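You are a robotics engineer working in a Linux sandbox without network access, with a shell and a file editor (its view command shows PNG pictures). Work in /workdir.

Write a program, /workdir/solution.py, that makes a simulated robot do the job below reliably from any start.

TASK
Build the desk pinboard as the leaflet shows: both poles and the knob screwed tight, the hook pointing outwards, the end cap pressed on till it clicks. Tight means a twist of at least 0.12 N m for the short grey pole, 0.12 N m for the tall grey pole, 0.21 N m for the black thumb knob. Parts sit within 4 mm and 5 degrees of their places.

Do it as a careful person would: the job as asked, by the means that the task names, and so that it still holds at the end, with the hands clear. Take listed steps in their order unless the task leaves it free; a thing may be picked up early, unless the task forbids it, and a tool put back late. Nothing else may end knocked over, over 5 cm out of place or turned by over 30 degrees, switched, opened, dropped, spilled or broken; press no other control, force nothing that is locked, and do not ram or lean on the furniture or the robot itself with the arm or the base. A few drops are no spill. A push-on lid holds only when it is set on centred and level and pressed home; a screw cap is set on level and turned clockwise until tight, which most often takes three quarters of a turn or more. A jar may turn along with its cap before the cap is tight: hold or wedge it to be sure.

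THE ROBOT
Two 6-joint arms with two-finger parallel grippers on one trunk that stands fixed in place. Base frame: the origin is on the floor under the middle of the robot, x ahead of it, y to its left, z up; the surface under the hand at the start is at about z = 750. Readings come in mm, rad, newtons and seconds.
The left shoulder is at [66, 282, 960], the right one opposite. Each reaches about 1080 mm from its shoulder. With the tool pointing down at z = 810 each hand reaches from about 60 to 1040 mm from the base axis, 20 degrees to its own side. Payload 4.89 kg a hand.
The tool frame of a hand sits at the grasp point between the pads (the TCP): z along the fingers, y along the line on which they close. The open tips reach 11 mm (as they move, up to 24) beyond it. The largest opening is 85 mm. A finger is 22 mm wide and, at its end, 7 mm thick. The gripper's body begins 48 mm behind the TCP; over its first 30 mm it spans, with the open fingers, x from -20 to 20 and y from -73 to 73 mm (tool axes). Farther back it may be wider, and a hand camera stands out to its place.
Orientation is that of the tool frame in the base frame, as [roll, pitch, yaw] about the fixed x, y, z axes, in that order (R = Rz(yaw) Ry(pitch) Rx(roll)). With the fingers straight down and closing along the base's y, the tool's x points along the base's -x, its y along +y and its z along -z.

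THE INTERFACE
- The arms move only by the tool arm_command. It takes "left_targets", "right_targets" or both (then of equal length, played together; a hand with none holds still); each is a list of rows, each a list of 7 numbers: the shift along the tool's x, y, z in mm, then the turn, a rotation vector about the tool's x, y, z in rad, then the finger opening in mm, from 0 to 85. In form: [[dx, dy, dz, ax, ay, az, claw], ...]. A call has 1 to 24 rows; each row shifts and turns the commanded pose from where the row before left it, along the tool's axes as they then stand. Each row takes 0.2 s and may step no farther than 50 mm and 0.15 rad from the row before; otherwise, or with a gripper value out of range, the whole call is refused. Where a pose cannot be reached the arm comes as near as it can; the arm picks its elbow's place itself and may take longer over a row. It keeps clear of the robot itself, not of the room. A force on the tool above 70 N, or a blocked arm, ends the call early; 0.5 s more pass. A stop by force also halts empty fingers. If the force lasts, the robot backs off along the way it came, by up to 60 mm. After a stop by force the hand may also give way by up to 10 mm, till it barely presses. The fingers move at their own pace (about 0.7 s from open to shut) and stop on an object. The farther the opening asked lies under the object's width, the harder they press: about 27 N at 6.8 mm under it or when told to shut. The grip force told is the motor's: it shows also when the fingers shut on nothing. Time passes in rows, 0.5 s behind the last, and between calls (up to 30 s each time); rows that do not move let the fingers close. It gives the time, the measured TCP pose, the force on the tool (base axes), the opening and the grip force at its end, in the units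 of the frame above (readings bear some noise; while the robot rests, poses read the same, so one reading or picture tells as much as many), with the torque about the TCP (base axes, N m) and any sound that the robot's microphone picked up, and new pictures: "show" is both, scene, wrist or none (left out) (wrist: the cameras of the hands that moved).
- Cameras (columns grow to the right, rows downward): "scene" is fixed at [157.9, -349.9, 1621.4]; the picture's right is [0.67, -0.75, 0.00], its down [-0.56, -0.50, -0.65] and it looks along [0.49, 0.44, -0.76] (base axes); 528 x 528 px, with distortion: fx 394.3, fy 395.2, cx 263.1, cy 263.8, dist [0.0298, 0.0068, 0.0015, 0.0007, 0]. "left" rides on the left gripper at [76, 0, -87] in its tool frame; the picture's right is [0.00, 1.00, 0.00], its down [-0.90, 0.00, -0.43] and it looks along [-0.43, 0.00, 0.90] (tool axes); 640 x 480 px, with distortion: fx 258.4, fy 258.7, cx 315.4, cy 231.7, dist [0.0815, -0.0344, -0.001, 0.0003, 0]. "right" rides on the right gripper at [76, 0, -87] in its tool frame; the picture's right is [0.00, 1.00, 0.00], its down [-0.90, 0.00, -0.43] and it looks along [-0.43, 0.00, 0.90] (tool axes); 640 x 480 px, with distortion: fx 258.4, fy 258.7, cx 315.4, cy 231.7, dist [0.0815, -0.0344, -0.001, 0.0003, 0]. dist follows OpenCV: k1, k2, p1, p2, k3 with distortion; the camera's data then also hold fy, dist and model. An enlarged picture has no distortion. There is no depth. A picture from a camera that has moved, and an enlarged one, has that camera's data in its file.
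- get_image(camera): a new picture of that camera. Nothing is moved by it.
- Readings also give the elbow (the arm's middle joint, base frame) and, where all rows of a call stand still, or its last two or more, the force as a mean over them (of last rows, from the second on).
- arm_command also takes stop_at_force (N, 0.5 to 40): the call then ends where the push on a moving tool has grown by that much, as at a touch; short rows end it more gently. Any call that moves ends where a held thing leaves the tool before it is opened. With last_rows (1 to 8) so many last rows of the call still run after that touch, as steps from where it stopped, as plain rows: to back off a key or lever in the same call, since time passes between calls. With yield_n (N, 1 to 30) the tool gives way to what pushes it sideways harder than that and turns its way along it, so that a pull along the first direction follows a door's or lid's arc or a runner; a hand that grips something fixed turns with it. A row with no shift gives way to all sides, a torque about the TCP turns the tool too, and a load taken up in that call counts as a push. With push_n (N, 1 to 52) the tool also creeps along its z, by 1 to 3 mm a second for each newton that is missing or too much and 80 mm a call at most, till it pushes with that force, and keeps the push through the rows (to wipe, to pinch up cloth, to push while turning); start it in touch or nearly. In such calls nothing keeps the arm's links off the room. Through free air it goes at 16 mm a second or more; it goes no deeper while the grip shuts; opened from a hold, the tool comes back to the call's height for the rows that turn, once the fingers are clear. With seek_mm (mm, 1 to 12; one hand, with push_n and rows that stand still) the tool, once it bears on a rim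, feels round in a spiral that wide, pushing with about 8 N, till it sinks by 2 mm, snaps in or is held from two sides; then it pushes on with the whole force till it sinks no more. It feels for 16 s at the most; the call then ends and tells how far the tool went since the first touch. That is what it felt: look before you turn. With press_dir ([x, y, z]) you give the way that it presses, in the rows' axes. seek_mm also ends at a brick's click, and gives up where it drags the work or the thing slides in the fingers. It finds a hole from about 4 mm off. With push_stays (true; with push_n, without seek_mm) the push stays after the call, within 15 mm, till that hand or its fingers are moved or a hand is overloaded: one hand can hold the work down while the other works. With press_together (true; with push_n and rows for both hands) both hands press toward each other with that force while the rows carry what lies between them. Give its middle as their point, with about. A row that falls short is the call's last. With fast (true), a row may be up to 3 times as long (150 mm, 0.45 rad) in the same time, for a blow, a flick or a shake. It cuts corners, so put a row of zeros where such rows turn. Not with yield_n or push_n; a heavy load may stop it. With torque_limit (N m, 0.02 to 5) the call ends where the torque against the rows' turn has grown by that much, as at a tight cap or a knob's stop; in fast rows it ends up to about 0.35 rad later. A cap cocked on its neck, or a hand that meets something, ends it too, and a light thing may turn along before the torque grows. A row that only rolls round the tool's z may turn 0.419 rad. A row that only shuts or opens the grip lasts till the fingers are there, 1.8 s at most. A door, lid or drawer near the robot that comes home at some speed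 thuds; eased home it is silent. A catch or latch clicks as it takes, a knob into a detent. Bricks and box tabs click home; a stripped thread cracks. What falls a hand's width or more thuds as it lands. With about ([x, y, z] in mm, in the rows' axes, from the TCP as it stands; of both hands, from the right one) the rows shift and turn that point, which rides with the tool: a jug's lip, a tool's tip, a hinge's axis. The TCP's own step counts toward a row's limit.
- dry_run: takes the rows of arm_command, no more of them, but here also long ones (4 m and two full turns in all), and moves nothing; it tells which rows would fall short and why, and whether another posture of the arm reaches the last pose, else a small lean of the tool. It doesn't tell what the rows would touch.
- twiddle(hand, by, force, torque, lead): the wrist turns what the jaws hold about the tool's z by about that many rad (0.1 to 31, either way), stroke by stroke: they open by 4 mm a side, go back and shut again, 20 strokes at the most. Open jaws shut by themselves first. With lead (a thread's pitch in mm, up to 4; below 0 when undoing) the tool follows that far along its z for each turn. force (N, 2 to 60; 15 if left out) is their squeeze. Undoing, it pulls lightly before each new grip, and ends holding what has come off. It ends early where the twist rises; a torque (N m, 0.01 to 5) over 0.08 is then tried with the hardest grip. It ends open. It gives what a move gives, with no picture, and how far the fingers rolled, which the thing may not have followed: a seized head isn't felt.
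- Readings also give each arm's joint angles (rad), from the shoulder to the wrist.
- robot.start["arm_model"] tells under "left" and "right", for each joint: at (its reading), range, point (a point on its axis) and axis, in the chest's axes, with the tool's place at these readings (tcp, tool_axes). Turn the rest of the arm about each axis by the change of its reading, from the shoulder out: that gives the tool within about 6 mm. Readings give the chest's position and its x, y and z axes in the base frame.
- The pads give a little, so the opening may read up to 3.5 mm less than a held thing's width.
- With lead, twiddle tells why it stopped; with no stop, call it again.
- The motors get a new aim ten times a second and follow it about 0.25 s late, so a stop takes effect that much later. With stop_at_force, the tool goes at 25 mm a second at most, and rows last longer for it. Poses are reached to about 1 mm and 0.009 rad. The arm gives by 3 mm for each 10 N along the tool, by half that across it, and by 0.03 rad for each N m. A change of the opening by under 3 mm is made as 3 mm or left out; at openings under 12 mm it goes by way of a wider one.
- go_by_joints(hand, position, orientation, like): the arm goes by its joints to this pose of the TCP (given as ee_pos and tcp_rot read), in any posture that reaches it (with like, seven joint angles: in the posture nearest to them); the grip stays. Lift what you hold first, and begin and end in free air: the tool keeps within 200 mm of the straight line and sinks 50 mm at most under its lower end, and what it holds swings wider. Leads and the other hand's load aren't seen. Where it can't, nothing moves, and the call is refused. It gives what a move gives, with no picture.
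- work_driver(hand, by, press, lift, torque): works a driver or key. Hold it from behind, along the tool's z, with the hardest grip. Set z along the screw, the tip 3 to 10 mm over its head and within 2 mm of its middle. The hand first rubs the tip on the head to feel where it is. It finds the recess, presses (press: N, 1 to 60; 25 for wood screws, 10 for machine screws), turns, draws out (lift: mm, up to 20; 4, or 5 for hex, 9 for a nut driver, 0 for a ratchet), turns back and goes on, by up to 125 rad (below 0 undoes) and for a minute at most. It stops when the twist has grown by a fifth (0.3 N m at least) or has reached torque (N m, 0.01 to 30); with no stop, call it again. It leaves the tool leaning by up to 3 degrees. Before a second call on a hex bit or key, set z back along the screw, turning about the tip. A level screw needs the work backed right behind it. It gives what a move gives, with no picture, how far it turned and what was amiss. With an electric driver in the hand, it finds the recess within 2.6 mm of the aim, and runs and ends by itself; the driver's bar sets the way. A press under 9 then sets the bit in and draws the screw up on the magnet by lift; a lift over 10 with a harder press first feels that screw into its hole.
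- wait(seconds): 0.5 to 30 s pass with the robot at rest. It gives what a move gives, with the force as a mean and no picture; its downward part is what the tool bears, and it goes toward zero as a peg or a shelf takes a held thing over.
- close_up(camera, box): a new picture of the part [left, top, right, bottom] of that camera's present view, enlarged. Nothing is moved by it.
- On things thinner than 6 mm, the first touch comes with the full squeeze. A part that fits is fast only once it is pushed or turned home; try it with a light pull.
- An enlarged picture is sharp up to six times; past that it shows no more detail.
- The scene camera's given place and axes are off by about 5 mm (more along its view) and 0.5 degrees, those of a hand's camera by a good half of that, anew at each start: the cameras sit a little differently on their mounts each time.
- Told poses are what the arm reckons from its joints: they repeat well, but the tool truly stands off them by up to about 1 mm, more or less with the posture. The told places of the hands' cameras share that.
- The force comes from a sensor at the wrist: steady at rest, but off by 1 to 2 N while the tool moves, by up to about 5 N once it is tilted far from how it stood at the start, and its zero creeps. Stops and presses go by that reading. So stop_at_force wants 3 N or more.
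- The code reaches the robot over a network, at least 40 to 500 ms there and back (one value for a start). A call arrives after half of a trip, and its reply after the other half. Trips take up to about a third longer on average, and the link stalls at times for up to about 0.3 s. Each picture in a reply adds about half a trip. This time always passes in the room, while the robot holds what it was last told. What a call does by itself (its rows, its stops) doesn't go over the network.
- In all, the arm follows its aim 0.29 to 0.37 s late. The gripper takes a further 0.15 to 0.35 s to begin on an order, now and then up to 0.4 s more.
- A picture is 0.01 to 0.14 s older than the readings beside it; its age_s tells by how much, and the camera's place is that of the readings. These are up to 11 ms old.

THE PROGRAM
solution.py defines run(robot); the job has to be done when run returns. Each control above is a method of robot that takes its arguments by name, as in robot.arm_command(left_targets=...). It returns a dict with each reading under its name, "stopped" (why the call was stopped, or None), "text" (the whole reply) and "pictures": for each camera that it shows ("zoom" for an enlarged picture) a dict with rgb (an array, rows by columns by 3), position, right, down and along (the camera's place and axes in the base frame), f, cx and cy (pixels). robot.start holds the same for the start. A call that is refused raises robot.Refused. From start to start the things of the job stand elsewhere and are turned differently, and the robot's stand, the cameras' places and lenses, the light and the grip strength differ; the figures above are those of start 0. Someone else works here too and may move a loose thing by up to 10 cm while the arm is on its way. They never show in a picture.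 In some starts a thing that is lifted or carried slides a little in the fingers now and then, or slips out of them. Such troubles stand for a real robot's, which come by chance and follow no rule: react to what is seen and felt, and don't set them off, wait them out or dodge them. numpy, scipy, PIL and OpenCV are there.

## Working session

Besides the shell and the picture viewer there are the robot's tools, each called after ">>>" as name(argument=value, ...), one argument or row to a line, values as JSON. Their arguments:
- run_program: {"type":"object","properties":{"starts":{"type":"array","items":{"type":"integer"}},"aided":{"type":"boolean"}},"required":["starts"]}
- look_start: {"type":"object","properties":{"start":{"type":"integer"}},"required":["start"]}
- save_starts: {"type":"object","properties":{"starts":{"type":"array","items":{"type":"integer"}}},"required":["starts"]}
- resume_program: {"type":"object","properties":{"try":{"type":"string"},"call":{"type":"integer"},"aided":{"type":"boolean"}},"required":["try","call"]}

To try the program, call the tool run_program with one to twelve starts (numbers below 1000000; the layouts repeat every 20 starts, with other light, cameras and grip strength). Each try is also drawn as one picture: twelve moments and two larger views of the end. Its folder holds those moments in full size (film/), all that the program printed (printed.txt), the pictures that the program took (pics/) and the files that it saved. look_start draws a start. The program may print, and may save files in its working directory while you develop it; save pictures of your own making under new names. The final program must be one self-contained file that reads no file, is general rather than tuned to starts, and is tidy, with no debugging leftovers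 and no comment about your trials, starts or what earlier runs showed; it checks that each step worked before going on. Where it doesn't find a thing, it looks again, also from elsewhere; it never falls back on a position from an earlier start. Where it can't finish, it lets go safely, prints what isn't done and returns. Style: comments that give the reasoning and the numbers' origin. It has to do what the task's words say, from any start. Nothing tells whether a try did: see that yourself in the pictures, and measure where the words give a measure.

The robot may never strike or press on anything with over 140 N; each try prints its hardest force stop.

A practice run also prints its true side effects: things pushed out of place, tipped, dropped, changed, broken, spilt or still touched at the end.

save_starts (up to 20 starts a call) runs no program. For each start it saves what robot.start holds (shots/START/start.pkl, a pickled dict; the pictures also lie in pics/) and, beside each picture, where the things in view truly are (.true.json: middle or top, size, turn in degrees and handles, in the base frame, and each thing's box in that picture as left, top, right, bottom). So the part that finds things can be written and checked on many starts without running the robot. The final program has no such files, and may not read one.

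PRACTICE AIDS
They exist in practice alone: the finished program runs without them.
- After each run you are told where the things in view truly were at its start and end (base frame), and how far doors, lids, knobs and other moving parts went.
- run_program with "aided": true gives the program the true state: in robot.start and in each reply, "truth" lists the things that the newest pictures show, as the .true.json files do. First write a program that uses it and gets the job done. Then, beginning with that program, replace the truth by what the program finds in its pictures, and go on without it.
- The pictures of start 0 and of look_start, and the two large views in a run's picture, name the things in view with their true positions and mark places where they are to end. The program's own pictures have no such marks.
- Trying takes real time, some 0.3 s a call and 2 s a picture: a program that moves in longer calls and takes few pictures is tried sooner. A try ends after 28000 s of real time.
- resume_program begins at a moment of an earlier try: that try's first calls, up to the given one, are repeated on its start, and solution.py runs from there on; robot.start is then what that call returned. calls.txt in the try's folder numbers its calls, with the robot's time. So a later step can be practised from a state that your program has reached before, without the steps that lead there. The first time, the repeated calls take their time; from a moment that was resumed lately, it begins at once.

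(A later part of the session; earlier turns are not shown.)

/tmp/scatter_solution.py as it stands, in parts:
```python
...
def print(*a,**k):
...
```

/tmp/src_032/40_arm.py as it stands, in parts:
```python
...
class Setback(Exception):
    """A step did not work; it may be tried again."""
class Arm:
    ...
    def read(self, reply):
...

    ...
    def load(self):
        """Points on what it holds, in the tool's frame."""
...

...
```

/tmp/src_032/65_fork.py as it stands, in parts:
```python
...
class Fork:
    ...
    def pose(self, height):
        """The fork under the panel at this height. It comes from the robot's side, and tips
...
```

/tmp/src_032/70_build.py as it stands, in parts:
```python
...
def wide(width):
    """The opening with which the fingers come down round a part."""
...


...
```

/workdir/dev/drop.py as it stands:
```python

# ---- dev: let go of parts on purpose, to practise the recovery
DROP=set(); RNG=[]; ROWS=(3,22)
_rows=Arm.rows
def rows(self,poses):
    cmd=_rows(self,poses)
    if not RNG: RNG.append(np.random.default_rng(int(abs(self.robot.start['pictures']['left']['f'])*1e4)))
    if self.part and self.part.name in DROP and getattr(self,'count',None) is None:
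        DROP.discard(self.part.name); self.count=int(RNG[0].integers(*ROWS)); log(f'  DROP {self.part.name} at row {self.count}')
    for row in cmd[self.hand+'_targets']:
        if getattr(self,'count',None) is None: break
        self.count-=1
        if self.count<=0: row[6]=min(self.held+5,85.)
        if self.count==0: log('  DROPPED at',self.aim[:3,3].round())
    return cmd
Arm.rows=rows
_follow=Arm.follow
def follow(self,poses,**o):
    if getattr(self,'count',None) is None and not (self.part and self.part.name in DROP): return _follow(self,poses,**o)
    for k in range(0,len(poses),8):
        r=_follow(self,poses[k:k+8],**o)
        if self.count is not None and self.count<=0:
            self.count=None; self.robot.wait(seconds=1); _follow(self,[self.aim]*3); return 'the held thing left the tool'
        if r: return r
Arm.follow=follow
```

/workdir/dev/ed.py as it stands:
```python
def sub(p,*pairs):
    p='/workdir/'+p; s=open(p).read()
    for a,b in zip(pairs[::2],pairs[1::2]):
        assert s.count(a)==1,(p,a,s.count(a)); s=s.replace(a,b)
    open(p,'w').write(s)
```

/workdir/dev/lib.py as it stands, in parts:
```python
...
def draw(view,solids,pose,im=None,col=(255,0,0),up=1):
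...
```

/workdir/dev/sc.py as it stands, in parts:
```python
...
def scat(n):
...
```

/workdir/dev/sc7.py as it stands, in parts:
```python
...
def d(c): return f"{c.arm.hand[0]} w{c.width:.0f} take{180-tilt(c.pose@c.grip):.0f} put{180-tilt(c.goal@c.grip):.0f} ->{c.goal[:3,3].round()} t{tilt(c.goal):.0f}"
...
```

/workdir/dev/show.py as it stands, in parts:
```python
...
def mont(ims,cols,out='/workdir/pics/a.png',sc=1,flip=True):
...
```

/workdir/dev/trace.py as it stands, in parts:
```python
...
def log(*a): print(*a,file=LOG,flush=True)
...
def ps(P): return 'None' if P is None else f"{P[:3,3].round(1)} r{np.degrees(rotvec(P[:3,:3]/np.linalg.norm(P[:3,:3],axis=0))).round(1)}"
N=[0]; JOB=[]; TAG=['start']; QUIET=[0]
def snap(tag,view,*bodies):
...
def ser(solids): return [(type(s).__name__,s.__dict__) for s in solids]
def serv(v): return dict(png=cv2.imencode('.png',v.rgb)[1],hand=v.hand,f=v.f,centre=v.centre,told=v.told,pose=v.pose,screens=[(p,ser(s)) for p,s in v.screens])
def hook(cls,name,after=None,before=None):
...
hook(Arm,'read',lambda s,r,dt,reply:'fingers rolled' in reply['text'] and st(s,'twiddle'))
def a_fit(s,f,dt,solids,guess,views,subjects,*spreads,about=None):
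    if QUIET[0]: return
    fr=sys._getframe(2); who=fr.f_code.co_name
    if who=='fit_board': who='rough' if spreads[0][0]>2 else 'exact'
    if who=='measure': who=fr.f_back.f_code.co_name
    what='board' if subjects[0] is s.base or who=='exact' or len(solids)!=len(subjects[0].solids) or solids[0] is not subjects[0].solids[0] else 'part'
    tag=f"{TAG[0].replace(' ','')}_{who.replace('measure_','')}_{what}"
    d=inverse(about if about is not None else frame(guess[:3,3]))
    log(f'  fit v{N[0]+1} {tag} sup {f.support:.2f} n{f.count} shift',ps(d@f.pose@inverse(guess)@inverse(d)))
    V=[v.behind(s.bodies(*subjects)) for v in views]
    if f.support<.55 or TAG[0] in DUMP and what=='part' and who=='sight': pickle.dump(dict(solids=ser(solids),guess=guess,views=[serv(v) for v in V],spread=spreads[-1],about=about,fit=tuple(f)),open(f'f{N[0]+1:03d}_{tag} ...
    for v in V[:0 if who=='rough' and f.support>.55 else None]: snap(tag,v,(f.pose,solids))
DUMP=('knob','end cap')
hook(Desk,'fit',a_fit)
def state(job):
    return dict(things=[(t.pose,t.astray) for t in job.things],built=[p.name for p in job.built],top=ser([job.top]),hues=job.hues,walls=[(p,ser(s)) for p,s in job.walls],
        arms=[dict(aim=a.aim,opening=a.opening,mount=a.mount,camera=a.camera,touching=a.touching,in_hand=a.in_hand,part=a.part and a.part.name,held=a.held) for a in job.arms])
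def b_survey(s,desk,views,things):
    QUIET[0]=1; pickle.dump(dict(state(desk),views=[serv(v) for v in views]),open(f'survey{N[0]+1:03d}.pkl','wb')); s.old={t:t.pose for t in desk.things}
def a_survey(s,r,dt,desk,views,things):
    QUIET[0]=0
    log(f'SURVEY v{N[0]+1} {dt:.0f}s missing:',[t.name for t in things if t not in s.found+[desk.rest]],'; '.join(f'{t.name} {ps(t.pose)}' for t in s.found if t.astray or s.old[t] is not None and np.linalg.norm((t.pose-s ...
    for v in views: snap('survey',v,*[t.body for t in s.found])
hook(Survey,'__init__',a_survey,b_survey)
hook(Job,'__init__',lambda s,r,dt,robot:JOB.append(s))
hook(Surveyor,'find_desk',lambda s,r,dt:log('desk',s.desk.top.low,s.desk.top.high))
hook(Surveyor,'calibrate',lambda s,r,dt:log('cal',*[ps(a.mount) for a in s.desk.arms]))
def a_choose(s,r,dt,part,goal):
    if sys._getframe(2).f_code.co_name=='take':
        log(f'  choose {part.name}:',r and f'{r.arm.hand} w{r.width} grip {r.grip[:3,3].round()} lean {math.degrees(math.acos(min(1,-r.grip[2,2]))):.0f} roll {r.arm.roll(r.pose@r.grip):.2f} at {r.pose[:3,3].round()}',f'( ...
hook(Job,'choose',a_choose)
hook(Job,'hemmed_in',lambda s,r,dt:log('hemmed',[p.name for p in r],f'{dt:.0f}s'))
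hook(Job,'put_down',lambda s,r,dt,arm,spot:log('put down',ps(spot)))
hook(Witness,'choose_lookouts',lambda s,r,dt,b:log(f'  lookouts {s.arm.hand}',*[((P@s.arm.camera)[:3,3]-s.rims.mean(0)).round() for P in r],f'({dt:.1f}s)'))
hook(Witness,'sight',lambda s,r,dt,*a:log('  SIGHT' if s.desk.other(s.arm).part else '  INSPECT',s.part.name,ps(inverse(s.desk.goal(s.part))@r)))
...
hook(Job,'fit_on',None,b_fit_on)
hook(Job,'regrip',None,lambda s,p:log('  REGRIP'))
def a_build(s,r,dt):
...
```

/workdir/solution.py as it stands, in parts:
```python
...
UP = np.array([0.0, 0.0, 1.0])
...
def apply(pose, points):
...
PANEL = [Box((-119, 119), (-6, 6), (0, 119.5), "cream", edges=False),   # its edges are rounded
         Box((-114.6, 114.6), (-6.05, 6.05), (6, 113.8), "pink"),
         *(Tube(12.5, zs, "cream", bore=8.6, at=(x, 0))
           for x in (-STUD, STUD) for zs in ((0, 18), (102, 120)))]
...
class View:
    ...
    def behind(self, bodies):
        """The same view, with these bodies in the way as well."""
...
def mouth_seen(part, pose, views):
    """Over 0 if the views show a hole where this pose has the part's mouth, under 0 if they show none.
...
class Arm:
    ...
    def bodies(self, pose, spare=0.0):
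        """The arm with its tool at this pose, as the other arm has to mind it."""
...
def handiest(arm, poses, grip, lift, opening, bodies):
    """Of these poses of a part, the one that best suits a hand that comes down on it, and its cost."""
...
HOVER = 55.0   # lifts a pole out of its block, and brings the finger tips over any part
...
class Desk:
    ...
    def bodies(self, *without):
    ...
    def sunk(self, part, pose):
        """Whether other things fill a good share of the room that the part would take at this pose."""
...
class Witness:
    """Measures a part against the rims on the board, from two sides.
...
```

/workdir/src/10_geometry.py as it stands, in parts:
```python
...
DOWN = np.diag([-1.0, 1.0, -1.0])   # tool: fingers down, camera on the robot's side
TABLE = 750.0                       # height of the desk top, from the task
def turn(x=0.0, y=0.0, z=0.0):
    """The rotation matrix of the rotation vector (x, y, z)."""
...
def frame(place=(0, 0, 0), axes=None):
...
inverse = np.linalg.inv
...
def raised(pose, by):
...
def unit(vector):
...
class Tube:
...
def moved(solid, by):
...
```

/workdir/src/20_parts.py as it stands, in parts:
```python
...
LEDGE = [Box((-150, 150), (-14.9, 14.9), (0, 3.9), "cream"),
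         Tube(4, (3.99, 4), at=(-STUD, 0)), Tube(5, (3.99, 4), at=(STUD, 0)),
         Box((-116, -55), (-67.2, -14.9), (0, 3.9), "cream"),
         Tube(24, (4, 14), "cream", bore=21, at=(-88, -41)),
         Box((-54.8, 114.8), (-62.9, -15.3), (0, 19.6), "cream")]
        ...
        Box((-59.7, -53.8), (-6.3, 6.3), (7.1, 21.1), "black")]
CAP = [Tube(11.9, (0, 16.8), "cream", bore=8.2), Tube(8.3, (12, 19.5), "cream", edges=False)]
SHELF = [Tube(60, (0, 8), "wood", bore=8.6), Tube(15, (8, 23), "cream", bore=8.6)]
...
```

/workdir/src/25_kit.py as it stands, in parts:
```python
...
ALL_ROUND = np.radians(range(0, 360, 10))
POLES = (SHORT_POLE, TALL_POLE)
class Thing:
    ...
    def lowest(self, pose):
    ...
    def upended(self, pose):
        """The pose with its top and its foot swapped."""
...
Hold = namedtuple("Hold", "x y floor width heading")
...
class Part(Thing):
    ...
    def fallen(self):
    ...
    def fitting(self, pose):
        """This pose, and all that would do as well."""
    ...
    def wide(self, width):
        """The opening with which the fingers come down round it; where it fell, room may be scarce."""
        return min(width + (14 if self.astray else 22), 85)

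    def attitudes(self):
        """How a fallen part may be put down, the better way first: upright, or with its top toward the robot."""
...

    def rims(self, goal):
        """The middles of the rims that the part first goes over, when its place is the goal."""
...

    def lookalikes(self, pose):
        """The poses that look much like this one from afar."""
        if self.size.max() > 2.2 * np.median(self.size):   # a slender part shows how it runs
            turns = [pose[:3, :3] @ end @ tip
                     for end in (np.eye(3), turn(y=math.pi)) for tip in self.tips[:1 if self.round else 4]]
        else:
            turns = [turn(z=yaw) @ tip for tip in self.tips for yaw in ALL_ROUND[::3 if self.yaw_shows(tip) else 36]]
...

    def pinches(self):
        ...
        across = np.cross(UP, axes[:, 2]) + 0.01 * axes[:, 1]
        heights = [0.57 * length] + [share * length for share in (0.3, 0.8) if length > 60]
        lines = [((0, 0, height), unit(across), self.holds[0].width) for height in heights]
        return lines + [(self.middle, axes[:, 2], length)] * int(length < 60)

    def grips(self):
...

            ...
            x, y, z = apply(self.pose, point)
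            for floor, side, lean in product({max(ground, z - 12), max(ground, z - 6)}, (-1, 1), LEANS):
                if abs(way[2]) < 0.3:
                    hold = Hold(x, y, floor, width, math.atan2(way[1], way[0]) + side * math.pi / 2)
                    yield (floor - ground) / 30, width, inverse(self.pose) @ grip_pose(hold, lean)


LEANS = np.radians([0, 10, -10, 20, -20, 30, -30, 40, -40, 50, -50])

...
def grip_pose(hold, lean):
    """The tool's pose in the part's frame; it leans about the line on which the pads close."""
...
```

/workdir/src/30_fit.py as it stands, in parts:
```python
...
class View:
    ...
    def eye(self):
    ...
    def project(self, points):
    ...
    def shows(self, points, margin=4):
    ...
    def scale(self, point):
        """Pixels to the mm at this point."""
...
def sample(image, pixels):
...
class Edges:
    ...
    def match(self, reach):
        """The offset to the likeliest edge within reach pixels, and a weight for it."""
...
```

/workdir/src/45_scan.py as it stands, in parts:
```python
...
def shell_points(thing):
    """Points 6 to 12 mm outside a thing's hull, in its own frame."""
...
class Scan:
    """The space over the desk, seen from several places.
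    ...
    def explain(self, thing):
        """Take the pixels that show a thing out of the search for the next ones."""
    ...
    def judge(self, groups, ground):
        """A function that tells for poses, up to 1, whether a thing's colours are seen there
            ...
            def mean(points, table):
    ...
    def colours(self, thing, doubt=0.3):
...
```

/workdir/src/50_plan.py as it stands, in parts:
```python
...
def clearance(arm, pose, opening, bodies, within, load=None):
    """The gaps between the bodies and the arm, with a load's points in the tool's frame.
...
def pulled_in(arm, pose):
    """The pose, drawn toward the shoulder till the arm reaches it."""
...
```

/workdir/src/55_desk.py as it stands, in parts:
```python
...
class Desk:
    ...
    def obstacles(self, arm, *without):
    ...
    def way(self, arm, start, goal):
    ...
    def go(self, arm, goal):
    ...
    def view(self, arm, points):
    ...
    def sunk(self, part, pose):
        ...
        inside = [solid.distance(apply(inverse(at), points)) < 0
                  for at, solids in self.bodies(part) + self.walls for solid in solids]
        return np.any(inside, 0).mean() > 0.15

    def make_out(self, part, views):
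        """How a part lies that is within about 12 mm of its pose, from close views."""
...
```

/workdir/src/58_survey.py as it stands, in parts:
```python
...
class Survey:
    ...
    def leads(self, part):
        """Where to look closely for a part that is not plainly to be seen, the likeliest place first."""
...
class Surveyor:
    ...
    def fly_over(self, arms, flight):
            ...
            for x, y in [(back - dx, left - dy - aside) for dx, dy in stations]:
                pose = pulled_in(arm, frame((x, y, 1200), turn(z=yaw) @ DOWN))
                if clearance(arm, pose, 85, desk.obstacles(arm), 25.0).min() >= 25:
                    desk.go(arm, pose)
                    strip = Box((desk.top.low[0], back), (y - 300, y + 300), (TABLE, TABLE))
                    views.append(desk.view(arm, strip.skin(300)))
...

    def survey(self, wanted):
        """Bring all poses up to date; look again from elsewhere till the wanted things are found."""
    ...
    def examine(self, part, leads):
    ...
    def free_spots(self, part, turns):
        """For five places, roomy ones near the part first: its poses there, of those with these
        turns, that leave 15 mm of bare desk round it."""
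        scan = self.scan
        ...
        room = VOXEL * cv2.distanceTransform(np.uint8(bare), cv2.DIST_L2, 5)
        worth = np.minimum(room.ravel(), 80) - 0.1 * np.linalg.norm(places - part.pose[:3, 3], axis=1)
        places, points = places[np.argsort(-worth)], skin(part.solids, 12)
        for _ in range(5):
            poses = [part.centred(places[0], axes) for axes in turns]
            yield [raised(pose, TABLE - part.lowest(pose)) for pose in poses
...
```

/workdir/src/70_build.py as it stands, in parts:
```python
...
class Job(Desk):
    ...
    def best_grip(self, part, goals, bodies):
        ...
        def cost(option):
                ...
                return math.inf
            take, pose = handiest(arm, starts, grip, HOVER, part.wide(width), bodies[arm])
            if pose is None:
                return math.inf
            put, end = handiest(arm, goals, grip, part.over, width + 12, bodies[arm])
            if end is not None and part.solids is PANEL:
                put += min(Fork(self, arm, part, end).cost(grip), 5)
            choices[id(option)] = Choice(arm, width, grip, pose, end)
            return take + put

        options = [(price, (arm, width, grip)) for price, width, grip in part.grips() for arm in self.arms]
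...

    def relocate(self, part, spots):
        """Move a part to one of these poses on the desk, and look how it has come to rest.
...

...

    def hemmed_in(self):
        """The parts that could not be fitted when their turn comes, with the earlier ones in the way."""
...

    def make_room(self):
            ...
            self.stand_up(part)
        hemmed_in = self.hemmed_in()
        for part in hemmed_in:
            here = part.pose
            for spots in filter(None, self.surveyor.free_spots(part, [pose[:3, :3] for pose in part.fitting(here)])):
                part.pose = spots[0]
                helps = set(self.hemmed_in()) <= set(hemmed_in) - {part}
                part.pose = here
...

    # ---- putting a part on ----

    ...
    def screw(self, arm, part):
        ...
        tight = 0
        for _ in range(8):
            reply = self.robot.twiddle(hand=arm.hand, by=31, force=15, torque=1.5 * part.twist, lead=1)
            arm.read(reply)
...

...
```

```bash
cd /workdir; python - <<'EOF'
import re
s=open('src/70_build.py').read()
a=s.index('    def relocate(self, part, spots):'); b=s.index('    def hemmed_in(self):')
s=s[:a]+'''    def relocate(self, part, turns, helps):
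        """Move a part to open ground, turned in one of these ways, if helps() would hold then;
        and look how it has come to rest. Returns whether it was moved."""
        here = part.pose
        for spots in self.surveyor.free_spots(part, turns):
            choice = self.choose(part, [raised(spot, LEEWAY) for spot in spots]) if spots else None
            if choice is None:
                continue
            part.pose = raised(choice.goal, -LEEWAY)
            helpful, part.pose = helps(), here
            if helpful:
                goals = part.fitting(choice.goal)
                self.put_down(self.take(part, goals), goals)
                if not self.surveyor.examine(part, [raised(part.pose, TABLE - part.lowest(part.pose))]):
                    raise Setback(f"the {part.name} is not where it was put down")
                return True
        return False

    def stand_up(self, part):
        """Set a fallen part upright on open ground. A pole would not stand safely, so it goes
        to the board as it lies. Where the hand cannot lean far enough for that, the part is
        first laid with its top toward the robot."""
        is_pole, upright = part.solids in POLES, [turn(z=yaw) for yaw in ALL_ROUND[::2]]
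        spins = ALL_ROUND[::2] if part.round else (-math.pi / 2, math.pi / 2)
        lying = [turn(z=yaw) @ turn(y=-math.pi / 2) @ turn(z=spin) for yaw in (0, -0.7, 0.7) for spin in spins]

        def can_go_on():
            here = [frame((*part.pose[:2, 3], TABLE + LEEWAY), axes) for axes in upright]
            return self.choose(part, None if is_pole or not part.fallen() else here)

        for _ in range(4):
            if not part.fallen() or is_pole and can_go_on():
                return
            if not any(self.relocate(part, turns, can_go_on) for turns in [upright, lying][is_pole:]):
                break
        raise Setback(f"the {part.name} cannot be stood up")

'''+s[b:]
a=s.index('        hemmed_in = self.hemmed_in()\n'); b=s.index('    # ---- putting a part on ----')
s=s[:a]+'''        hemmed_in = self.hemmed_in()
        for part in hemmed_in:
            self.relocate(part, [pose[:3, :3] for pose in part.fitting(part.pose)],
                          lambda: set(self.hemmed_in()) <= set(hemmed_in) - {part})

'''+s[b:]
open('src/70_build.py','w').write(s)
s=open('src/25_kit.py').read()
a=s.index('    def attitudes(self):'); b=s.index('    def rims(self, goal):')
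s=s[:a]+s[b:]
open('src/25_kit.py','w').write(s)
EOF
cat > /tmp/e3.py <<'EOF'
from ed import sub
sub('src/25_kit.py',
'''        heights = [0.57 * length] + [share * length for share in (0.3, 0.8) if length > 60]
        lines = [((0, 0, height), unit(across), self.holds[0].width) for height in heights]
        return lines + [(self.middle, axes[:, 2], length)] * int(length < 60)
''','''        heights = [0.57 * length] + [share * length for share in (0.2, 0.38, 0.8) if length > 40]
        lines = [((0, 0, height), unit(across), self.holds[0].width) for height in heights]
        return lines + [(self.middle, axes[:, 2], length)] * int(length < 70)
''',
'''(14 if self.astray else 22)''','''(12 if self.astray else 22)''',
'''            for floor, side, lean in product({max(ground, z - 12), max(ground, z - 6)}, (-1, 1), LEANS):
                if abs(way[2]) < 0.3:
                    hold = Hold(x, y, floor, width, math.atan2(way[1], way[0]) + side * math.pi / 2)
                    yield (floor - ground) / 30, width, inverse(self.pose) @ grip_pose(hold, lean)
''','''            for floor, side, lean in product({max(ground, z - 12), max(ground, z - 6)}, (-1, 1), LEANS):
                if abs(way[2]) < 0.3:
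                    hold = Hold(x, y, floor, width, math.atan2(way[1], way[0]) + side * math.pi / 2)
                    # Deep in the pads and just over its middle, a part is held most safely.
                    price = (floor - ground) / 30 + abs(point[2] / self.size[2] - 0.57)
                    yield price, width, inverse(self.pose) @ grip_pose(hold, lean)
''')
sub('src/58_survey.py',
'''        """For five places, roomy ones near the part first: its poses there, of those with these
        turns, that leave 15 mm of bare desk round it."""''',
'''        """For eight places: the part's poses there, of those with these turns, that leave 15 mm of
        bare desk round it. Roomy places come first, near the part and not near a wall."""''',
'''        worth = np.minimum(room.ravel(), 80) - 0.1 * np.linalg.norm(places - part.pose[:3, 3], axis=1)
''','''        worth = (np.minimum(room.ravel(), 80) - 0.1 * np.linalg.norm(places - part.pose[:3, 3], axis=1)
                 + 0.2 * np.minimum(self.desk.top.high[:2] - places[:, :2], (150, 250)).sum(1))
''',
'''        for _ in range(5):
            poses = [part.centred''','''        for _ in range(8):
            poses = [part.centred''')
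EOF
PYTHONPATH=dev python /tmp/e3.py && ./build.sh
cd dev; python - <<'EOF'
s=open('sc7.py').read()
a=s.index('        def relocate'); b=s.index('        try:')
s=s[:a]+'''        def take(part,goals):
            c=job.choose(part,goals); out.append(d(c)); return c
        def put_down(c,goals): p.pose=raised(c.goal,-LEEWAY)
        job.take,job.put_down=take,put_down; job.surveyor.examine=lambda *a:True
        if not p.fallen() or len(sys.argv)>2 and 0: continue
'''+s[b:]
open('sc7.py','w').write(s)
EOF
(timeout 570 python sc7.py 41 43 45 > /tmp/o1 2>&1 & timeout 570 python sc7.py 58 59 > /tmp/o2 2>&1; wait); cat /tmp/o1 /tmp/o2
```

```text
41 end cap t96 rel[191. -60.  13.] r w20 take5 put6 ->[443. -88. 772.] t90 | r w24 take50 put40 ->[440. -90. 760.] t0 | FINAL l w24 take0 put0 ->[576. 298. 904.] t0 88s
41 cup t90 rel[-36.  -9.  33.] (bare) | l w40 take50 put40 ->[668. 366. 760.] t0 | FINAL l w40 take0 put0 ->[534. 252. 768.] t0 17s
43 short pole t90 rel[ 72. -47.  22.] (bare) | FINAL r w16 take40 put50 ->[688. 111. 768.] t0 16s
43 hook t89 rel[-530.  -68.   12.] l w73 take20 put20 ->[523. 249. 773.] t90 | l w73 take40 put50 ->[516. 249. 760.] t0 | FINAL l w73 take0 put0 ->[688. 111. 888.] t0 20s
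43 end cap t180 rel[ 273. -225.   10.] r w24 take50 put40 ->[ 602. -390.  772.] t90 | r w24 take40 put50 ->[ 592. -390.  760.] t0 | FINAL r w24 take0 put0 ->[688. 111. 904.] t0 154s
43 cup t88 rel[-200.   66.   21.] l w40 take42 put48 ->[512. 222. 760.] t0 | FINAL l w40 take10 put10 ->[655.  57. 768.] t0 35s
45 tall pole t90 rel[175.  45.   8.] FINAL r w16 take50 put40 ->[671. -60. 768.] t0 13s
45 spacer t90 rel[227.  72.  12.] r w45 take5 put0 ->[ 625. -177.  772.] t90 | r w24 take40 put50 ->[ 608. -166.  760.] t0 | FINAL r w24 take0 put0 ->[671. -60. 888.] t0 193s
45 end cap t98 rel[380. -72.  12.] r w24 take50 put48 ->[ 564. -226.  760.] t0 | FINAL r w24 take0 put0 ->[668. 210. 904.] t0 20s
58 short pole t96 rel[-34. -16.  25.] (bare) | FINAL l w16 take40 put56 ->[770. 246. 768.] t0 11s
58 cup t90 rel[-134.  -97.   20.] l w40 take52 put40 ->[696. 362. 760.] t0 | FINAL l w40 take10 put10 ->[725. 203. 768.] t0 29s
59 spacer t90 rel[85. 77. 12.] FAIL 247s
59 hook t180 rel[-331.  160.    3.] FAIL 5s
59 end cap t81 rel[ 265. -104.   14.] r w24 take30 put51 ->[ 504. -206.  760.] t0 | FINAL l w24 take0 put0 ->[620. 280. 904.] t0 21s
59 knob t51 rel[333.   3.  16.] FAIL 44s
59 cup t89 rel[-199.  -18.   20.] l w62 take30 put5 ->[548. 534. 780.] t90 | l w40 take42 put50 ->[524. 514. 760.] t0 | FINAL l w40 take10 put10 ->[580. 232. 768.] t0 134s
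```

```bash
cd /workdir; cat > /tmp/e4.py <<'EOF'
from ed import sub
sub('src/70_build.py',
'''            take, pose = handiest(arm, starts, grip, HOVER, part.wide(width), bodies[arm])
            if pose is None:
                return math.inf
            put, end = handiest(arm, goals, grip, part.over, width + 12, bodies[arm])
            if end is not None and part.solids is PANEL:
''','''            put, end = handiest(arm, goals, grip, part.over, width + 12, bodies[arm])
            if end is None:
                return math.inf
            take, pose = handiest(arm, starts, grip, HOVER, part.wide(width), bodies[arm])
            if pose is not None and part.solids is PANEL:
''')
s=open('dev/trace.py').read()
a=s.index('def a_fit('); b=s.index("DUMP=(")
s=s[:a]+'''FITS=[]
def a_fit(s,f,dt,solids,guess,views,subjects,*spreads,about=None):
    fr=sys._getframe(2)
    while fr.f_code.co_name.startswith('<') or fr.f_code.co_name in('fitted','measure'): fr=fr.f_back
    who=fr.f_code.co_name
    if who=='refine': return
    if who=='fit_board': who='rough' if spreads[0][0]>2 else 'exact'
    rec=(s,f,who,solids,guess,[v.behind(s.bodies(*subjects)) for v in views],subjects,spreads,about)
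    if who in('sight','make_out'): FITS.append(rec)
    else: show_fit(*rec)
def show_fit(s,f,who,solids,guess,V,subjects,spreads,about):
    what='board' if subjects[0] is s.base or who=='exact' or len(solids)!=len(subjects[0].solids) or solids[0] is not subjects[0].solids[0] else 'part'
    tag=f"{TAG[0].replace(' ','')}_{who.replace('measure_','')}_{what}"
    d=inverse(about if about is not None else frame(guess[:3,3]))
    log(f'  fit v{N[0]+1} {tag} sup {f.support:.2f} n{f.count} shift',ps(d@f.pose@inverse(guess)@inverse(d)))
    if f.support<.55 or who=='make_out': pickle.dump(dict(solids=ser(solids),guess=guess,views=[serv(v) for v in V],spread=spreads[-1],about=about,fit=tuple(f),part=subjects[0].name,lead=subjects[0].pose,state=state(s)),open(f'f{N[0]+1:03d}_{tag}.pkl','wb'))
    for v in V[:0 if who=='rough' and f.support>.55 else None]: snap(tag,v,(f.pose,solids))
_sight=Witness.sight
def sight(s,*a):
    FITS.clear()
    try: return _sight(s,*a)
    finally:
        if len(FITS)>1: log('    guesses',*[f'{r[1].support:.2f}/{r[1].evidence:.0f}/z{(r[1].pose-FITS[0][4])[2,3]:.0f}' for r in FITS])
        if FITS: show_fit(*max(FITS,key=lambda r:r[1].evidence))
Witness.sight=sight
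def tilt(P): return math.degrees(math.acos(np.clip(P[2,2],-1,1)))
def a_make(s,f,dt,part,views):
    show_fit(*next(r for r in FITS if r[1] is f))
    rival=max([r[1].evidence for r in FITS if r[1].pose[:3,2]@f.pose[:3,2]<.8]+[-99])
    mouth=[round(float(mouth_seen(part,r[1].pose,r[5])),2) for r in FITS if r[1] is f or r is FITS[-1]] if part.mouth else ''
    log(f'  MADE {part.name} lead {apply(part.pose,part.middle).round()} t{tilt(part.pose):.0f} -> {apply(f.pose,part.middle).round()} t{tilt(f.pose):.0f} sup {f.support:.2f} ev {f.evidence:.0f} rival {rival:.0f} mouth {mouth} sunk {s.sunk(part,f.pose)} ({dt:.0f}s)')
hook(Desk,'make_out',a_make,lambda *a:FITS.clear())
hook(Surveyor,'examine',lambda s,r,dt,part,leads:log('EXAMINED',part.name,r,ps(part.pose),'astray',part.astray))
'''+s[b:]
s=s.replace('def a_choose(s,r,dt,part,goal):','def a_choose(s,r,dt,part,goals=None):')
s=s.replace("lambda s,r,dt,arm,spot:log('put down',ps(spot))","lambda s,r,dt,arm,spots:log('put down',ps(spots[0]))")
s=s.replace("hook(Job,'regrip'","""def b_stand(s,part):
    if part.fallen(): pickle.dump(state(s),open(f'stand{N[0]:03d}.pkl','wb')); log('STAND UP',part.name,f'stand{N[0]:03d}')
hook(Job,'stand_up',None,b_stand)
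hook(Job,'relocate',lambda s,r,dt,part,turns,helps:log('relocate',part.name,len(turns),r,f'{dt:.0f}s'))
hook(Job,'regrip'""")
open('dev/trace.py','w').write(s)
open('dev/drop.py','w').write('''

# ---- dev: let go of parts on purpose, to practise the recovery
DROP=set(); SLIDE=set(); RNG=[]; ROWS=(3,24); NDROP=3
def plan_drops(s,r,dt,robot):
    RNG.append(np.random.default_rng(int(np.asarray(robot.start['pictures']['left']['rgb'],np.int64).sum())))
    names=list(RNG[0].permutation(['short pole','tall pole','spacer','hook','end cap','knob','cup','shelf']))
    DROP.update(names[:NDROP]); SLIDE.update([n for n in names[NDROP:] if n in('short pole','tall pole','spacer','cup')][:1]); log('PLAN drop',DROP,'slide',SLIDE)
hook(Job,'__init__',plan_drops)
def a_take(s,arm,dt,part,goals=None):
    if part.name in SLIDE and goals is None:
        SLIDE.clear(); z=RNG[0].uniform(12,22); log(f'  FAKE SLIDE {z:.0f}'); arm.in_hand=inverse(arm.pose)@raised(arm.pose@arm.in_hand,z)
hook(Job,'take',a_take)
_rows=Arm.rows
def rows(self,poses):
    cmd=_rows(self,poses)
    if self.part and self.part.name in DROP and getattr(self,'count',None) is None:
        DROP.discard(self.part.name); self.count=int(RNG[0].integers(*ROWS)); log(f'  DROP {self.part.name} at row {self.count}')
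    if not self.part: self.count=None
    for row in cmd[self.hand+'_targets']:
        if getattr(self,'count',None) is None: break
        self.count-=1
        if self.count<=0: row[6]=min(self.held+5,85.)
        if self.count==0: log('  DROPPED at',self.aim[:3,3].round())
    return cmd
Arm.rows=rows
_follow=Arm.follow
def follow(self,poses,**o):
    if getattr(self,'count',None) is None and not (self.part and self.part.name in DROP): return _follow(self,poses,**o)
    for k in range(0,len(poses),8):
        r=_follow(self,poses[k:k+8],**o)
        if self.count is not None and self.count<=0:
            self.count=None; self.robot.wait(seconds=1); _follow(self,[self.aim]*3); return 'the held thing left the tool'
        if r: return r
Arm.follow=follow
''')
EOF
PYTHONPATH=dev python /tmp/e4.py && ./build.sh dev/trace.py dev/drop.py && python -m pyflakes solution.py 2>&1 | head -20; python --version
```

```text
python3.13: No module named pyflakes
Python 3.13.15
```

```bash
cd /workdir/dev; cat > sc10.py <<'EOF'
# survey.leads + examine offline; the other parts are at their made poses
from sc import *
def tilt(P): return math.degrees(math.acos(np.clip(P[2,2],-1,1)))
for n in map(int,sys.argv[1:]):
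    job,F,C,T=scat(n); made=pickle.load(open(f'/tmp/made{n}.pkl','rb'))
    for p in job.parts:
        if p.name not in made or p.name in('ledge',): continue
        for q in job.parts:
            if q.name in made: q.pose=made[q.name]
        p.pose=None; S=object.__new__(Survey); S.desk,S.views,S.scan=job,F[0],Scan(F[0],job.top,job.hues)
        for q in job.things:
            if q.pose is not None: S.scan.explain(q)
        c=np.array(T[p.name]['centre']); out=[]; t0=time.time()
        def look(part):
            off=apply(part.pose,part.middle)-c
            if np.linalg.norm(off)>35: out.append('x'); return None
            f=job.make_out(part,C[part.name]); out.append(f'[lead {off.round()} -> {(apply(f.pose,part.middle)-c).round()} t{tilt(f.pose):.0f} {f.support:.2f}'+(' SUNK' if job.sunk(part,f.pose) else '')+']'); return f
        job.surveyor.look_closely=look
        r=job.surveyor.examine(p,S.leads(p))
        print(n,p.name,T[p.name]['tilt'],*out,r,'' if p.astray else 'snapped',f'{time.time()-t0:.0f}s',flush=True)
EOF
(timeout 570 python sc10.py 41 43 > /tmp/o1 2>&1 & timeout 570 python sc10.py 45 58 59 > /tmp/o2 2>&1; wait); cat /tmp/o1 /tmp/o2
```

```text
41 tall pole 0 [lead [-0.  0.  6.] -> [-0.  1.  0.] t0 0.71 SUNK] x x [lead [-0. -0. 21.] -> [-0.  1. 18.] t180 0.55] x x x True  5s
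41 spacer 0 [lead [-1.  0.  1.] -> [-0.  1.  0.] t180 0.93] True snapped 9s
41 hook 0 [lead [-0.  0. -0.] -> [-1.  1. -0.] t1 0.79] True snapped 8s
41 end cap 97 [lead [-1. -1.  5.] -> [-0.  0.  1.] t96 0.74] True  10s
41 shelf 0 [lead [-1.  1.  0.] -> [-1.  1.  0.] t0 0.88] True snapped 12s
41 cup 90 [lead [  1. -11.  -2.] -> [-1. -0. -1.] t90 0.75] True  10s
43 short pole 90 x [lead [ -0. -10.  -3.] -> [0. 1. 0.] t90 0.91] True  4s
43 tall pole 0 x x x x x False  3s
43 panel 0 [lead [-1. -1.  6.] -> [-1. -0.  0.] t1 0.84] True  16s
43 spacer 0 [lead [0. 1. 1.] -> [0. 2. 1.] t180 0.97] True snapped 9s
43 hook 90 x x x x x x False  6s
43 end cap 180 [lead [-0.  3. -0.] -> [-0.  2.  0.] t180 0.95] True  7s
43 shelf 0 [lead [-1.  0.  0.] -> [-1. -0.  1.] t0 0.91] True snapped 8s
43 knob 0 [lead [-0.  0.  0.] -> [0. 1. 1.] t1 0.74] True snapped 7s
43 cup 90 [lead [0. 0. 1.] -> [-1. -1.  1.] t88 0.73] True  9s
45 tall pole 90 [lead [0. 5. 0.] -> [0. 1. 0.] t90 0.76] True  5s
45 spacer 90 [lead [-0. -1. -1.] -> [-1.  0.  0.] t90 0.94] True  8s
45 hook 0 [lead [-2.  1. -0.] -> [-1.  1.  1.] t0 0.85] True snapped 9s
45 end cap 97 [lead [ 0.  0. -2.] -> [0. 1. 0.] t99 0.63] [lead [-0.  0.  5.] -> [0. 1. 0.] t98 0.62] x x x x x True  13s
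45 shelf 0 [lead [-2.  1.  0.] -> [-1.  0.  2.] t0 0.92] True snapped 15s
45 cup 90 [lead [-8. 16.  0.] -> [-0.  0.  1.] t90 0.84] True  8s
58 short pole 90 x x x x False  3s
58 tall pole 0 [lead [ 1. -1.  6.] -> [ 1. -1.  0.] t0 0.71 SUNK] [lead [ 1.  2. 31.] -> [ 1. -1. 12.] t180 0.63] [lead [  5. -10.   1.] -> [ 1. -1.  7.] t15 0.42] x x True  6s
58 spacer 0 [lead [-0.  0.  1.] -> [ 0. -0.  1.] t180 0.98] True snapped 9s
58 hook 0 [lead [-1.  0. -0.] -> [-0.  1.  0.] t0 0.85] True snapped 10s
58 end cap 0 [lead [-0. -0. -0.] -> [ 1. -1. -0.] t2 0.66] True snapped 8s
58 shelf 0 [lead [-1.  1.  0.] -> [-0.  1.  1.] t0 0.92] True snapped 14s
58 knob 0 [lead [-1. -0.  0.] -> [-0. -1.  0.] t0 0.82] True snapped 9s
58 cup 90 [lead [ 0. -2.  0.] -> [1. 1. 0.] t90 0.84] True  10s
59 short pole 0 [lead [ 1. -2. -8.] -> [-1. -0.  1.] t0 0.68] True  3s
59 tall pole 0 [lead [-2. -1. 26.] -> [-0. -1. 26.] t0 0.63] x x x x x True  3s
59 panel 0 [lead [-0. -1.  0.] -> [-1. -0. -0.] t0 0.84] True snapped 10s
59 spacer 90 [lead [-1. -4.  0.] -> [-2. -0.  0.] t90 0.84] True  6s
59 hook 0 [lead [-1. -1. -0.] -> [-1. -1. -1.] t1 0.80] True snapped 6s
59 end cap 97 [lead [-2. -2.  2.] -> [ 1.  1. -1.] t100 0.48] x x x x x False  6s
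59 shelf 0 [lead [-1. -1.  0.] -> [-1. -1.  1.] t0 0.92] True snapped 9s
59 knob 52 [lead [ 1. -2. -4.] -> [ 1. -1.  2.] t53 0.65] True  7s
59 cup 90 [lead [-1. -1. -0.] -> [-1. -0.  0.] t91 0.63] [lead [-13. -19.  10.] -> [-1. -0.  0.] t91 0.63] [lead [ 9. 15.  8.] -> [-1. -0.  0.] t91 0.63] x x True  15s
```

```bash
cd /workdir/dev; cat > sc11.py <<'EOF'
from sc import *
ims=[]
for a in sys.argv[1:]:
    n,name=a.split(':'); job,F,C,T=scat(int(n)); made=pickle.load(open(f'/tmp/made{n}.pkl','rb')); p=next(q for q in job.parts if q.name==name)
    for v in C[name]:
        im=draw(v,p.solids,made[name],up=2); c=(v.project(apply(made[name],p.middle))*2).astype(int); r=int(v.scale(made[name][:3,3])*2*p.size.max()*.85)
        im=np.pad(im,((r,r),(r,r),(0,0)))[c[1]:c[1]+2*r,c[0]:c[0]+2*r]; ims.append(cv2.resize(im,(380,380),interpolation=cv2.INTER_AREA))
mont(ims,4,sc=1)
EOF
python sc11.py "59:end cap" "45:end cap" "41:end cap" "58:end cap"
```

```text
(no output)
```

View /workdir/pics/a.png

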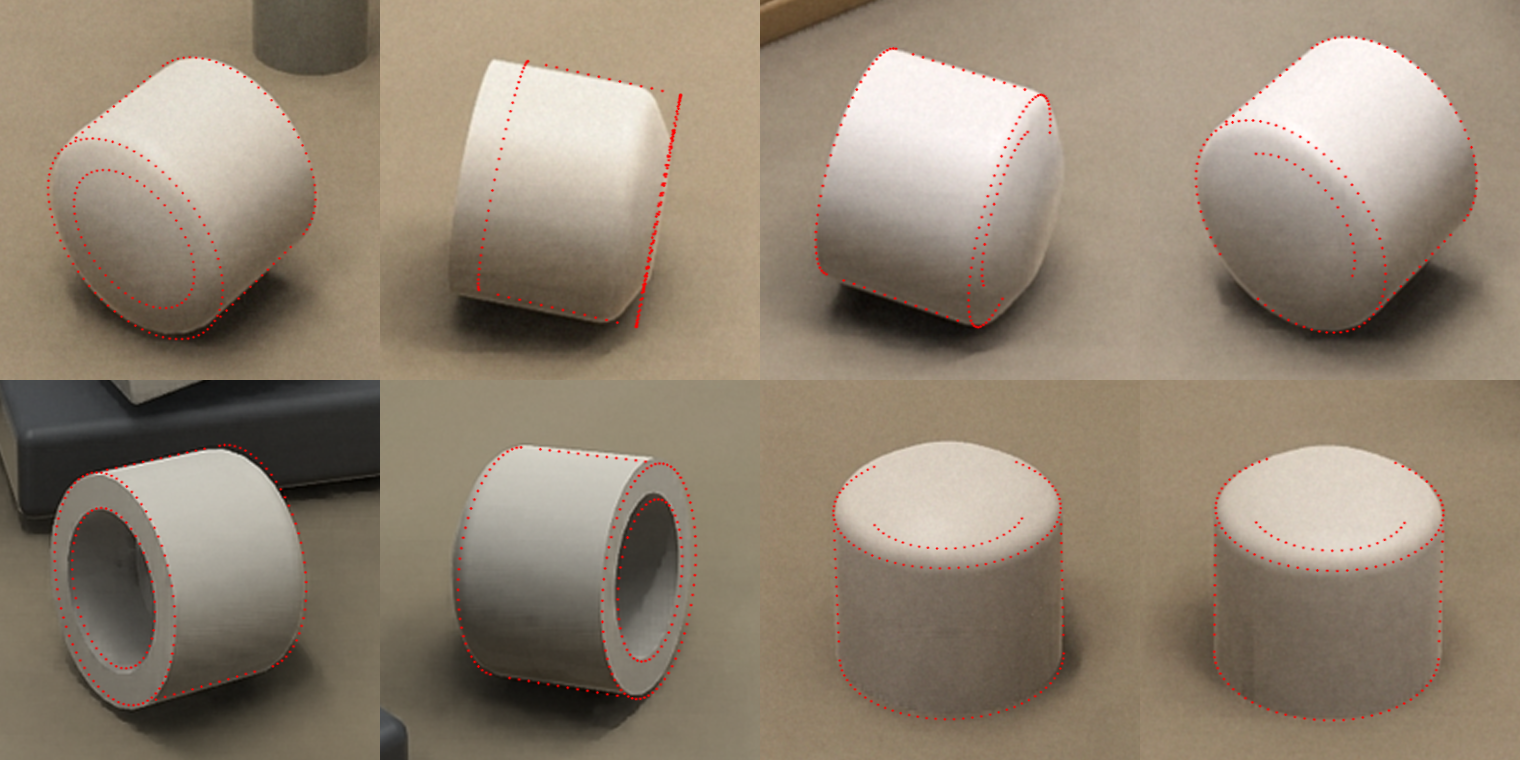

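```bash
cd /workdir; cat > /tmp/e5.py <<'EOF'
from ed import sub
sub('src/20_parts.py','Tube(8.3, (12, 19.5), "cream", edges=False)','Tube(8.8, (12, 19.5), "cream", edges=False)')
sub('src/55_desk.py','''self.bodies(part) + self.walls for solid in solids]''','''self.bodies(part, self.block, self.rest) + self.walls for solid in solids]''')
sub('src/25_kit.py','''        if self.size.max() > 2.2 * np.median(self.size):   # a slender part shows how it runs
            turns = [pose[:3, :3] @ end @ tip
                     for end in (np.eye(3), turn(y=math.pi)) for tip in self.tips[:1 if self.round else 4]]
''','''        if self.solids in POLES:
            return [end @ frame(along * UP) for end in (pose, self.upended(pose)) for along in (0, -20, 20)]
        if self.solids in (LEDGE, PANEL):   # a slender part shows how it runs
            turns = [pose[:3, :3] @ turn(z=end) @ tip for end in (0, math.pi) for tip in self.tips]
''')
EOF
PYTHONPATH=dev python /tmp/e5.py; cd dev; cat > sc12.py <<'EOF'
from sc import *
ims=[]
for a in sys.argv[1:]:
    n,name=a.split(':'); n=int(n); job,F,C,T=scat(n); made=pickle.load(open(f'/tmp/made{n}.pkl','rb')); p=next(q for q in job.parts if q.name==name)
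    for q in job.parts:
        if q.name in made: q.pose=made[q.name]
    P=p.pose; p.pose=None; S=object.__new__(Survey); S.desk,S.views,S.scan=job,F[0],Scan(F[0],job.top,job.hues)
    for q in job.things:
        if q.pose is not None: S.scan.explain(q)
    G=S.scan.colours(p,1.5); col=np.max([v for _,v in G],0); sc=partial(S.scan.judge(G,1-col),ring=shell_points(p))
    print(a,'true',apply(P,p.middle).round(),f'{sc(P[None])[0]:.2f}','| leads',*[f'{apply(L,p.middle).round()} {sc(L[None])[0]:.2f}' for L in S.scan.leads(p)])
    for t in S.scan.tints:
        pts=apply(P,G[0][0]); ok=t.view.shows(pts)
        if ok.mean()<.3: continue
        px=t.view.project(pts[ok]); tint=np.median(sample(t.tints,px[None])[0],0)
        print('    ',f"open {sample(np.float32(t.open),px[None]).mean():.2f} match {sample(t.match(p.solids[0].colour),px[None]).mean():.2f}",tint)
        c=px.mean(0).astype(int); ims.append(cv2.resize(np.pad(t.view.rgb,((60,60),(60,60),(0,0)))[c[1]:c[1]+120,c[0]:c[0]+120],(240,240)))
mont(ims,6,sc=1)
EOF
python sc12.py 43:hook "58:short pole" "43:tall pole" "43:short pole"
```

```text
43:hook true [551. 488. 762.] 0.35 | leads [ 920. -503.  798.] 0.43 [ 919. -471.  789.] 0.43 [848. 579. 761.] 0.41 [ 891. -483.  860.] 0.40 [818. 579. 759.] 0.41
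     open 1.00 match 0.87 [-0.85 -0.08  0.15]
58:short pole true [745. 147. 775.] 0.09 | leads [ 977. -374.  830.] 0.31 [ 952. -358.  879.] 0.29 [776. 183. 800.] 0.32 [778. 156. 792.] 0.30 [971. 248. 833.] 0.27
     open 0.31 match 0.26 [ 0.06 -0.05  0.1 ]
     open 0.36 match 0.26 [ 0.01 -0.04  0.09]
     open 0.20 match 0.24 [ 0.19 -0.04  0.09]
     open 0.21 match 0.15 [ 0.29 -0.05  0.1 ]
     open 0.20 match 0.14 [ 0.28 -0.05  0.11]
     open 0.21 match 0.16 [ 0.21 -0.05  0.11]
43:tall pole true [ 747. -276.  857.] 0.03 | leads [ 684. -329.  876.] 0.47 [ 922. -468.  832.] 0.30 [ 698. -349.  825.] 0.30 [ 900. -457.  848.] 0.27 [918. 477. 770.] 0.23
     open 0.99 match 0.03 [ 0.11 -0.   -0.  ]
     open 1.00 match 0.04 [ 0.05  0.   -0.  ]
     open 1.00 match 0.05 [ 0.05 -0.   -0.  ]
     open 1.00 match 0.04 [ 0.06 -0.   -0.  ]
     open 1.00 match 0.04 [ 0.07 -0.   -0.01]
     open 0.48 match 0.18 [ 0. -0. -0.]
     open 1.00 match 0.05 [ 0.05 -0.    0.  ]
43:short pole true [ 678. -102.  772.] 0.50 | leads [ 684. -326.  878.] 0.53 [ 678. -113.  763.] 0.56 [680. -92. 762.] 0.54 [683. -62. 818.] 0.44 [ 676. -137.  762.] 0.51
     open 1.00 match 0.87 [ 0.11 -0.07  0.06]
     open 0.99 match 0.77 [ 0.16 -0.08  0.07]
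     open 0.99 match 0.71 [ 0.16 -0.08  0.08]
     open 1.00 match 0.84 [ 0.12 -0.08  0.07]
     open 1.00 match 0.74 [ 0.15 -0.08  0.08]
     open 0.98 match 0.69 [ 0.16 -0.08  0.08]
```

View /workdir/pics/a.png

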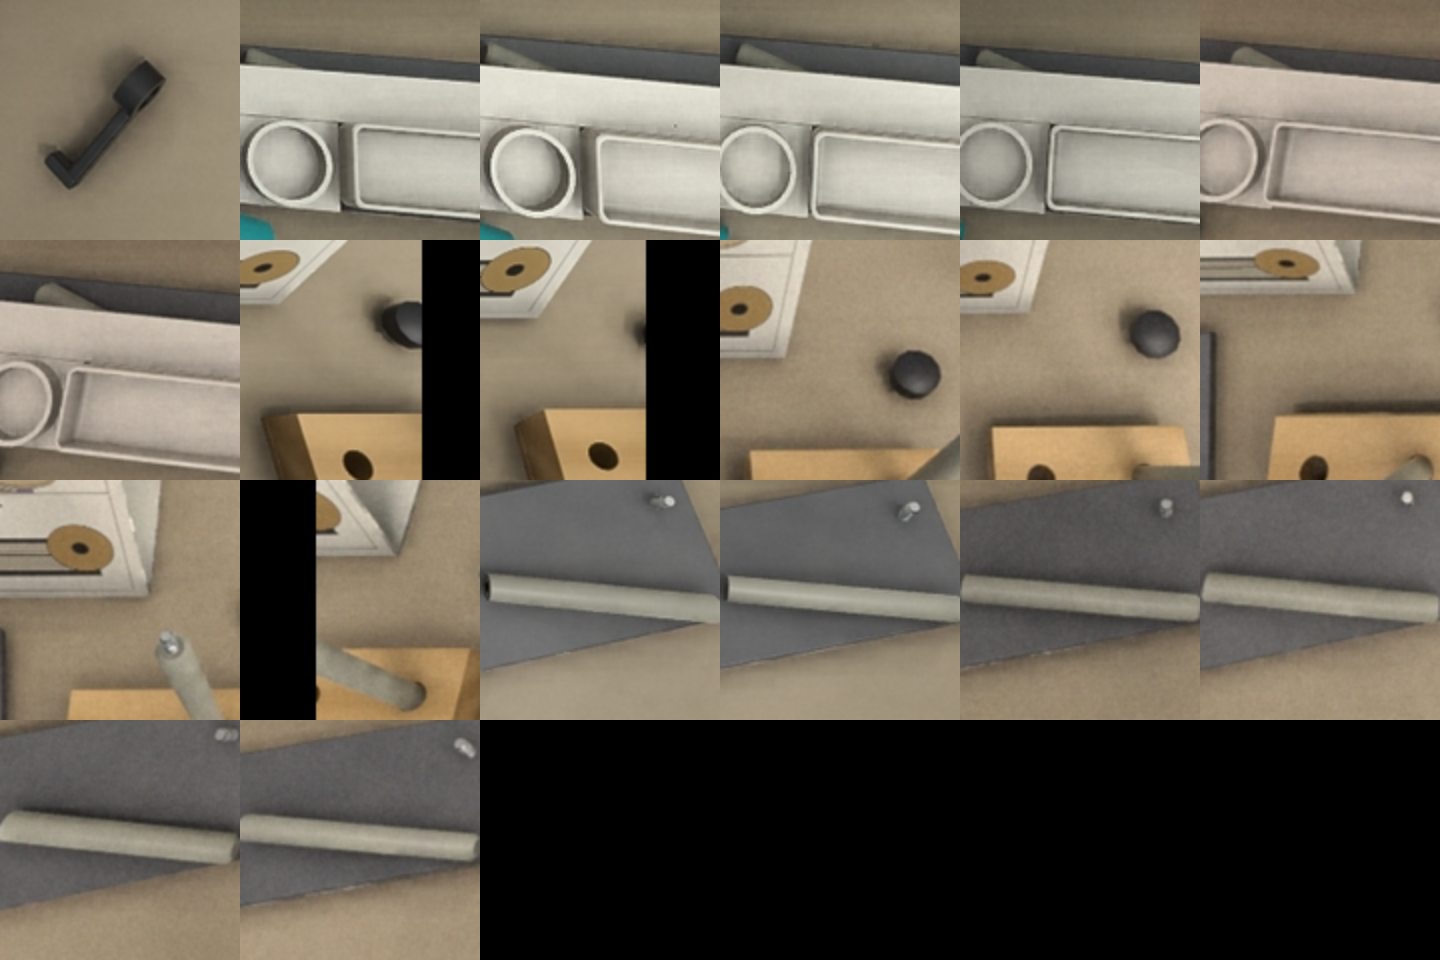

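```bash
cd /workdir; cat > /tmp/e6.py <<'EOF'
from ed import sub
sub('src/58_survey.py','''                pose = pulled_in(arm, frame((x, y, 1200), turn(z=yaw) @ DOWN))
                if clearance(arm, pose, 85, desk.obstacles(arm), 25.0).min() >= 25:
                    desk.go(arm, pose)
''','''                # The left wrist sticks out toward the wall, so a station may have to give way.
                poses = (pulled_in(arm, frame((x, y - dy, 1200), turn(z=yaw) @ DOWN)) for dy in (0, 30, 60, 90))
                clear = (pose for pose in poses if clearance(arm, pose, 85, desk.obstacles(arm), 25.0).min() >= 25)
                for pose in islice(clear, 1):
                    desk.go(arm, pose)
''')
EOF
PYTHONPATH=dev python /tmp/e6.py; cd dev; python - <<'EOF'
from sc import *
for n in (41,43,45,58,59):
    job,F,C,T=scat(n); print(n,job.top.high,[v.eye[:2].round() for v in F[0]])
EOF
cd ..; ./build.sh dev/trace.py dev/drop.py
```

```text
41 [820. 674. 750.] [array([455., 447.]), array([655., 446.]), array([654., 197.]), array([456., 197.]), array([455., -57.]), array([646., -62.]), array([ 654., -307.]), array([ 454., -306.]), array([ 453., -556.])]
43 [924. 586. 750.] [array([555., 356.]), array([735., 357.]), array([681., 135.]), array([556., 105.]), array([ 561., -146.]), array([ 694., -169.]), array([ 740., -396.]), array([ 560., -394.]), array([ 560., -644.])]
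45 [928. 574. 750.] [array([559., 346.]), array([729., 348.]), array([676., 129.]), array([559.,  95.]), array([ 564., -154.]), array([ 696., -177.]), array([ 742., -405.]), array([ 562., -402.]), array([ 562., -654.])]
58 [980. 678. 750.] [array([616., 451.]), array([735., 448.]), array([708., 229.]), array([615., 202.]), array([616., -50.]), array([ 678., -110.]), array([ 736., -311.]), array([ 615., -299.]), array([ 616., -548.])]
59 [880. 674. 750.] [array([514., 446.]), array([713., 447.]), array([706., 197.]), array([515., 194.]), array([514., -55.]), array([661., -82.]), array([ 715., -305.]), array([ 514., -305.]), array([ 514., -556.])]
```

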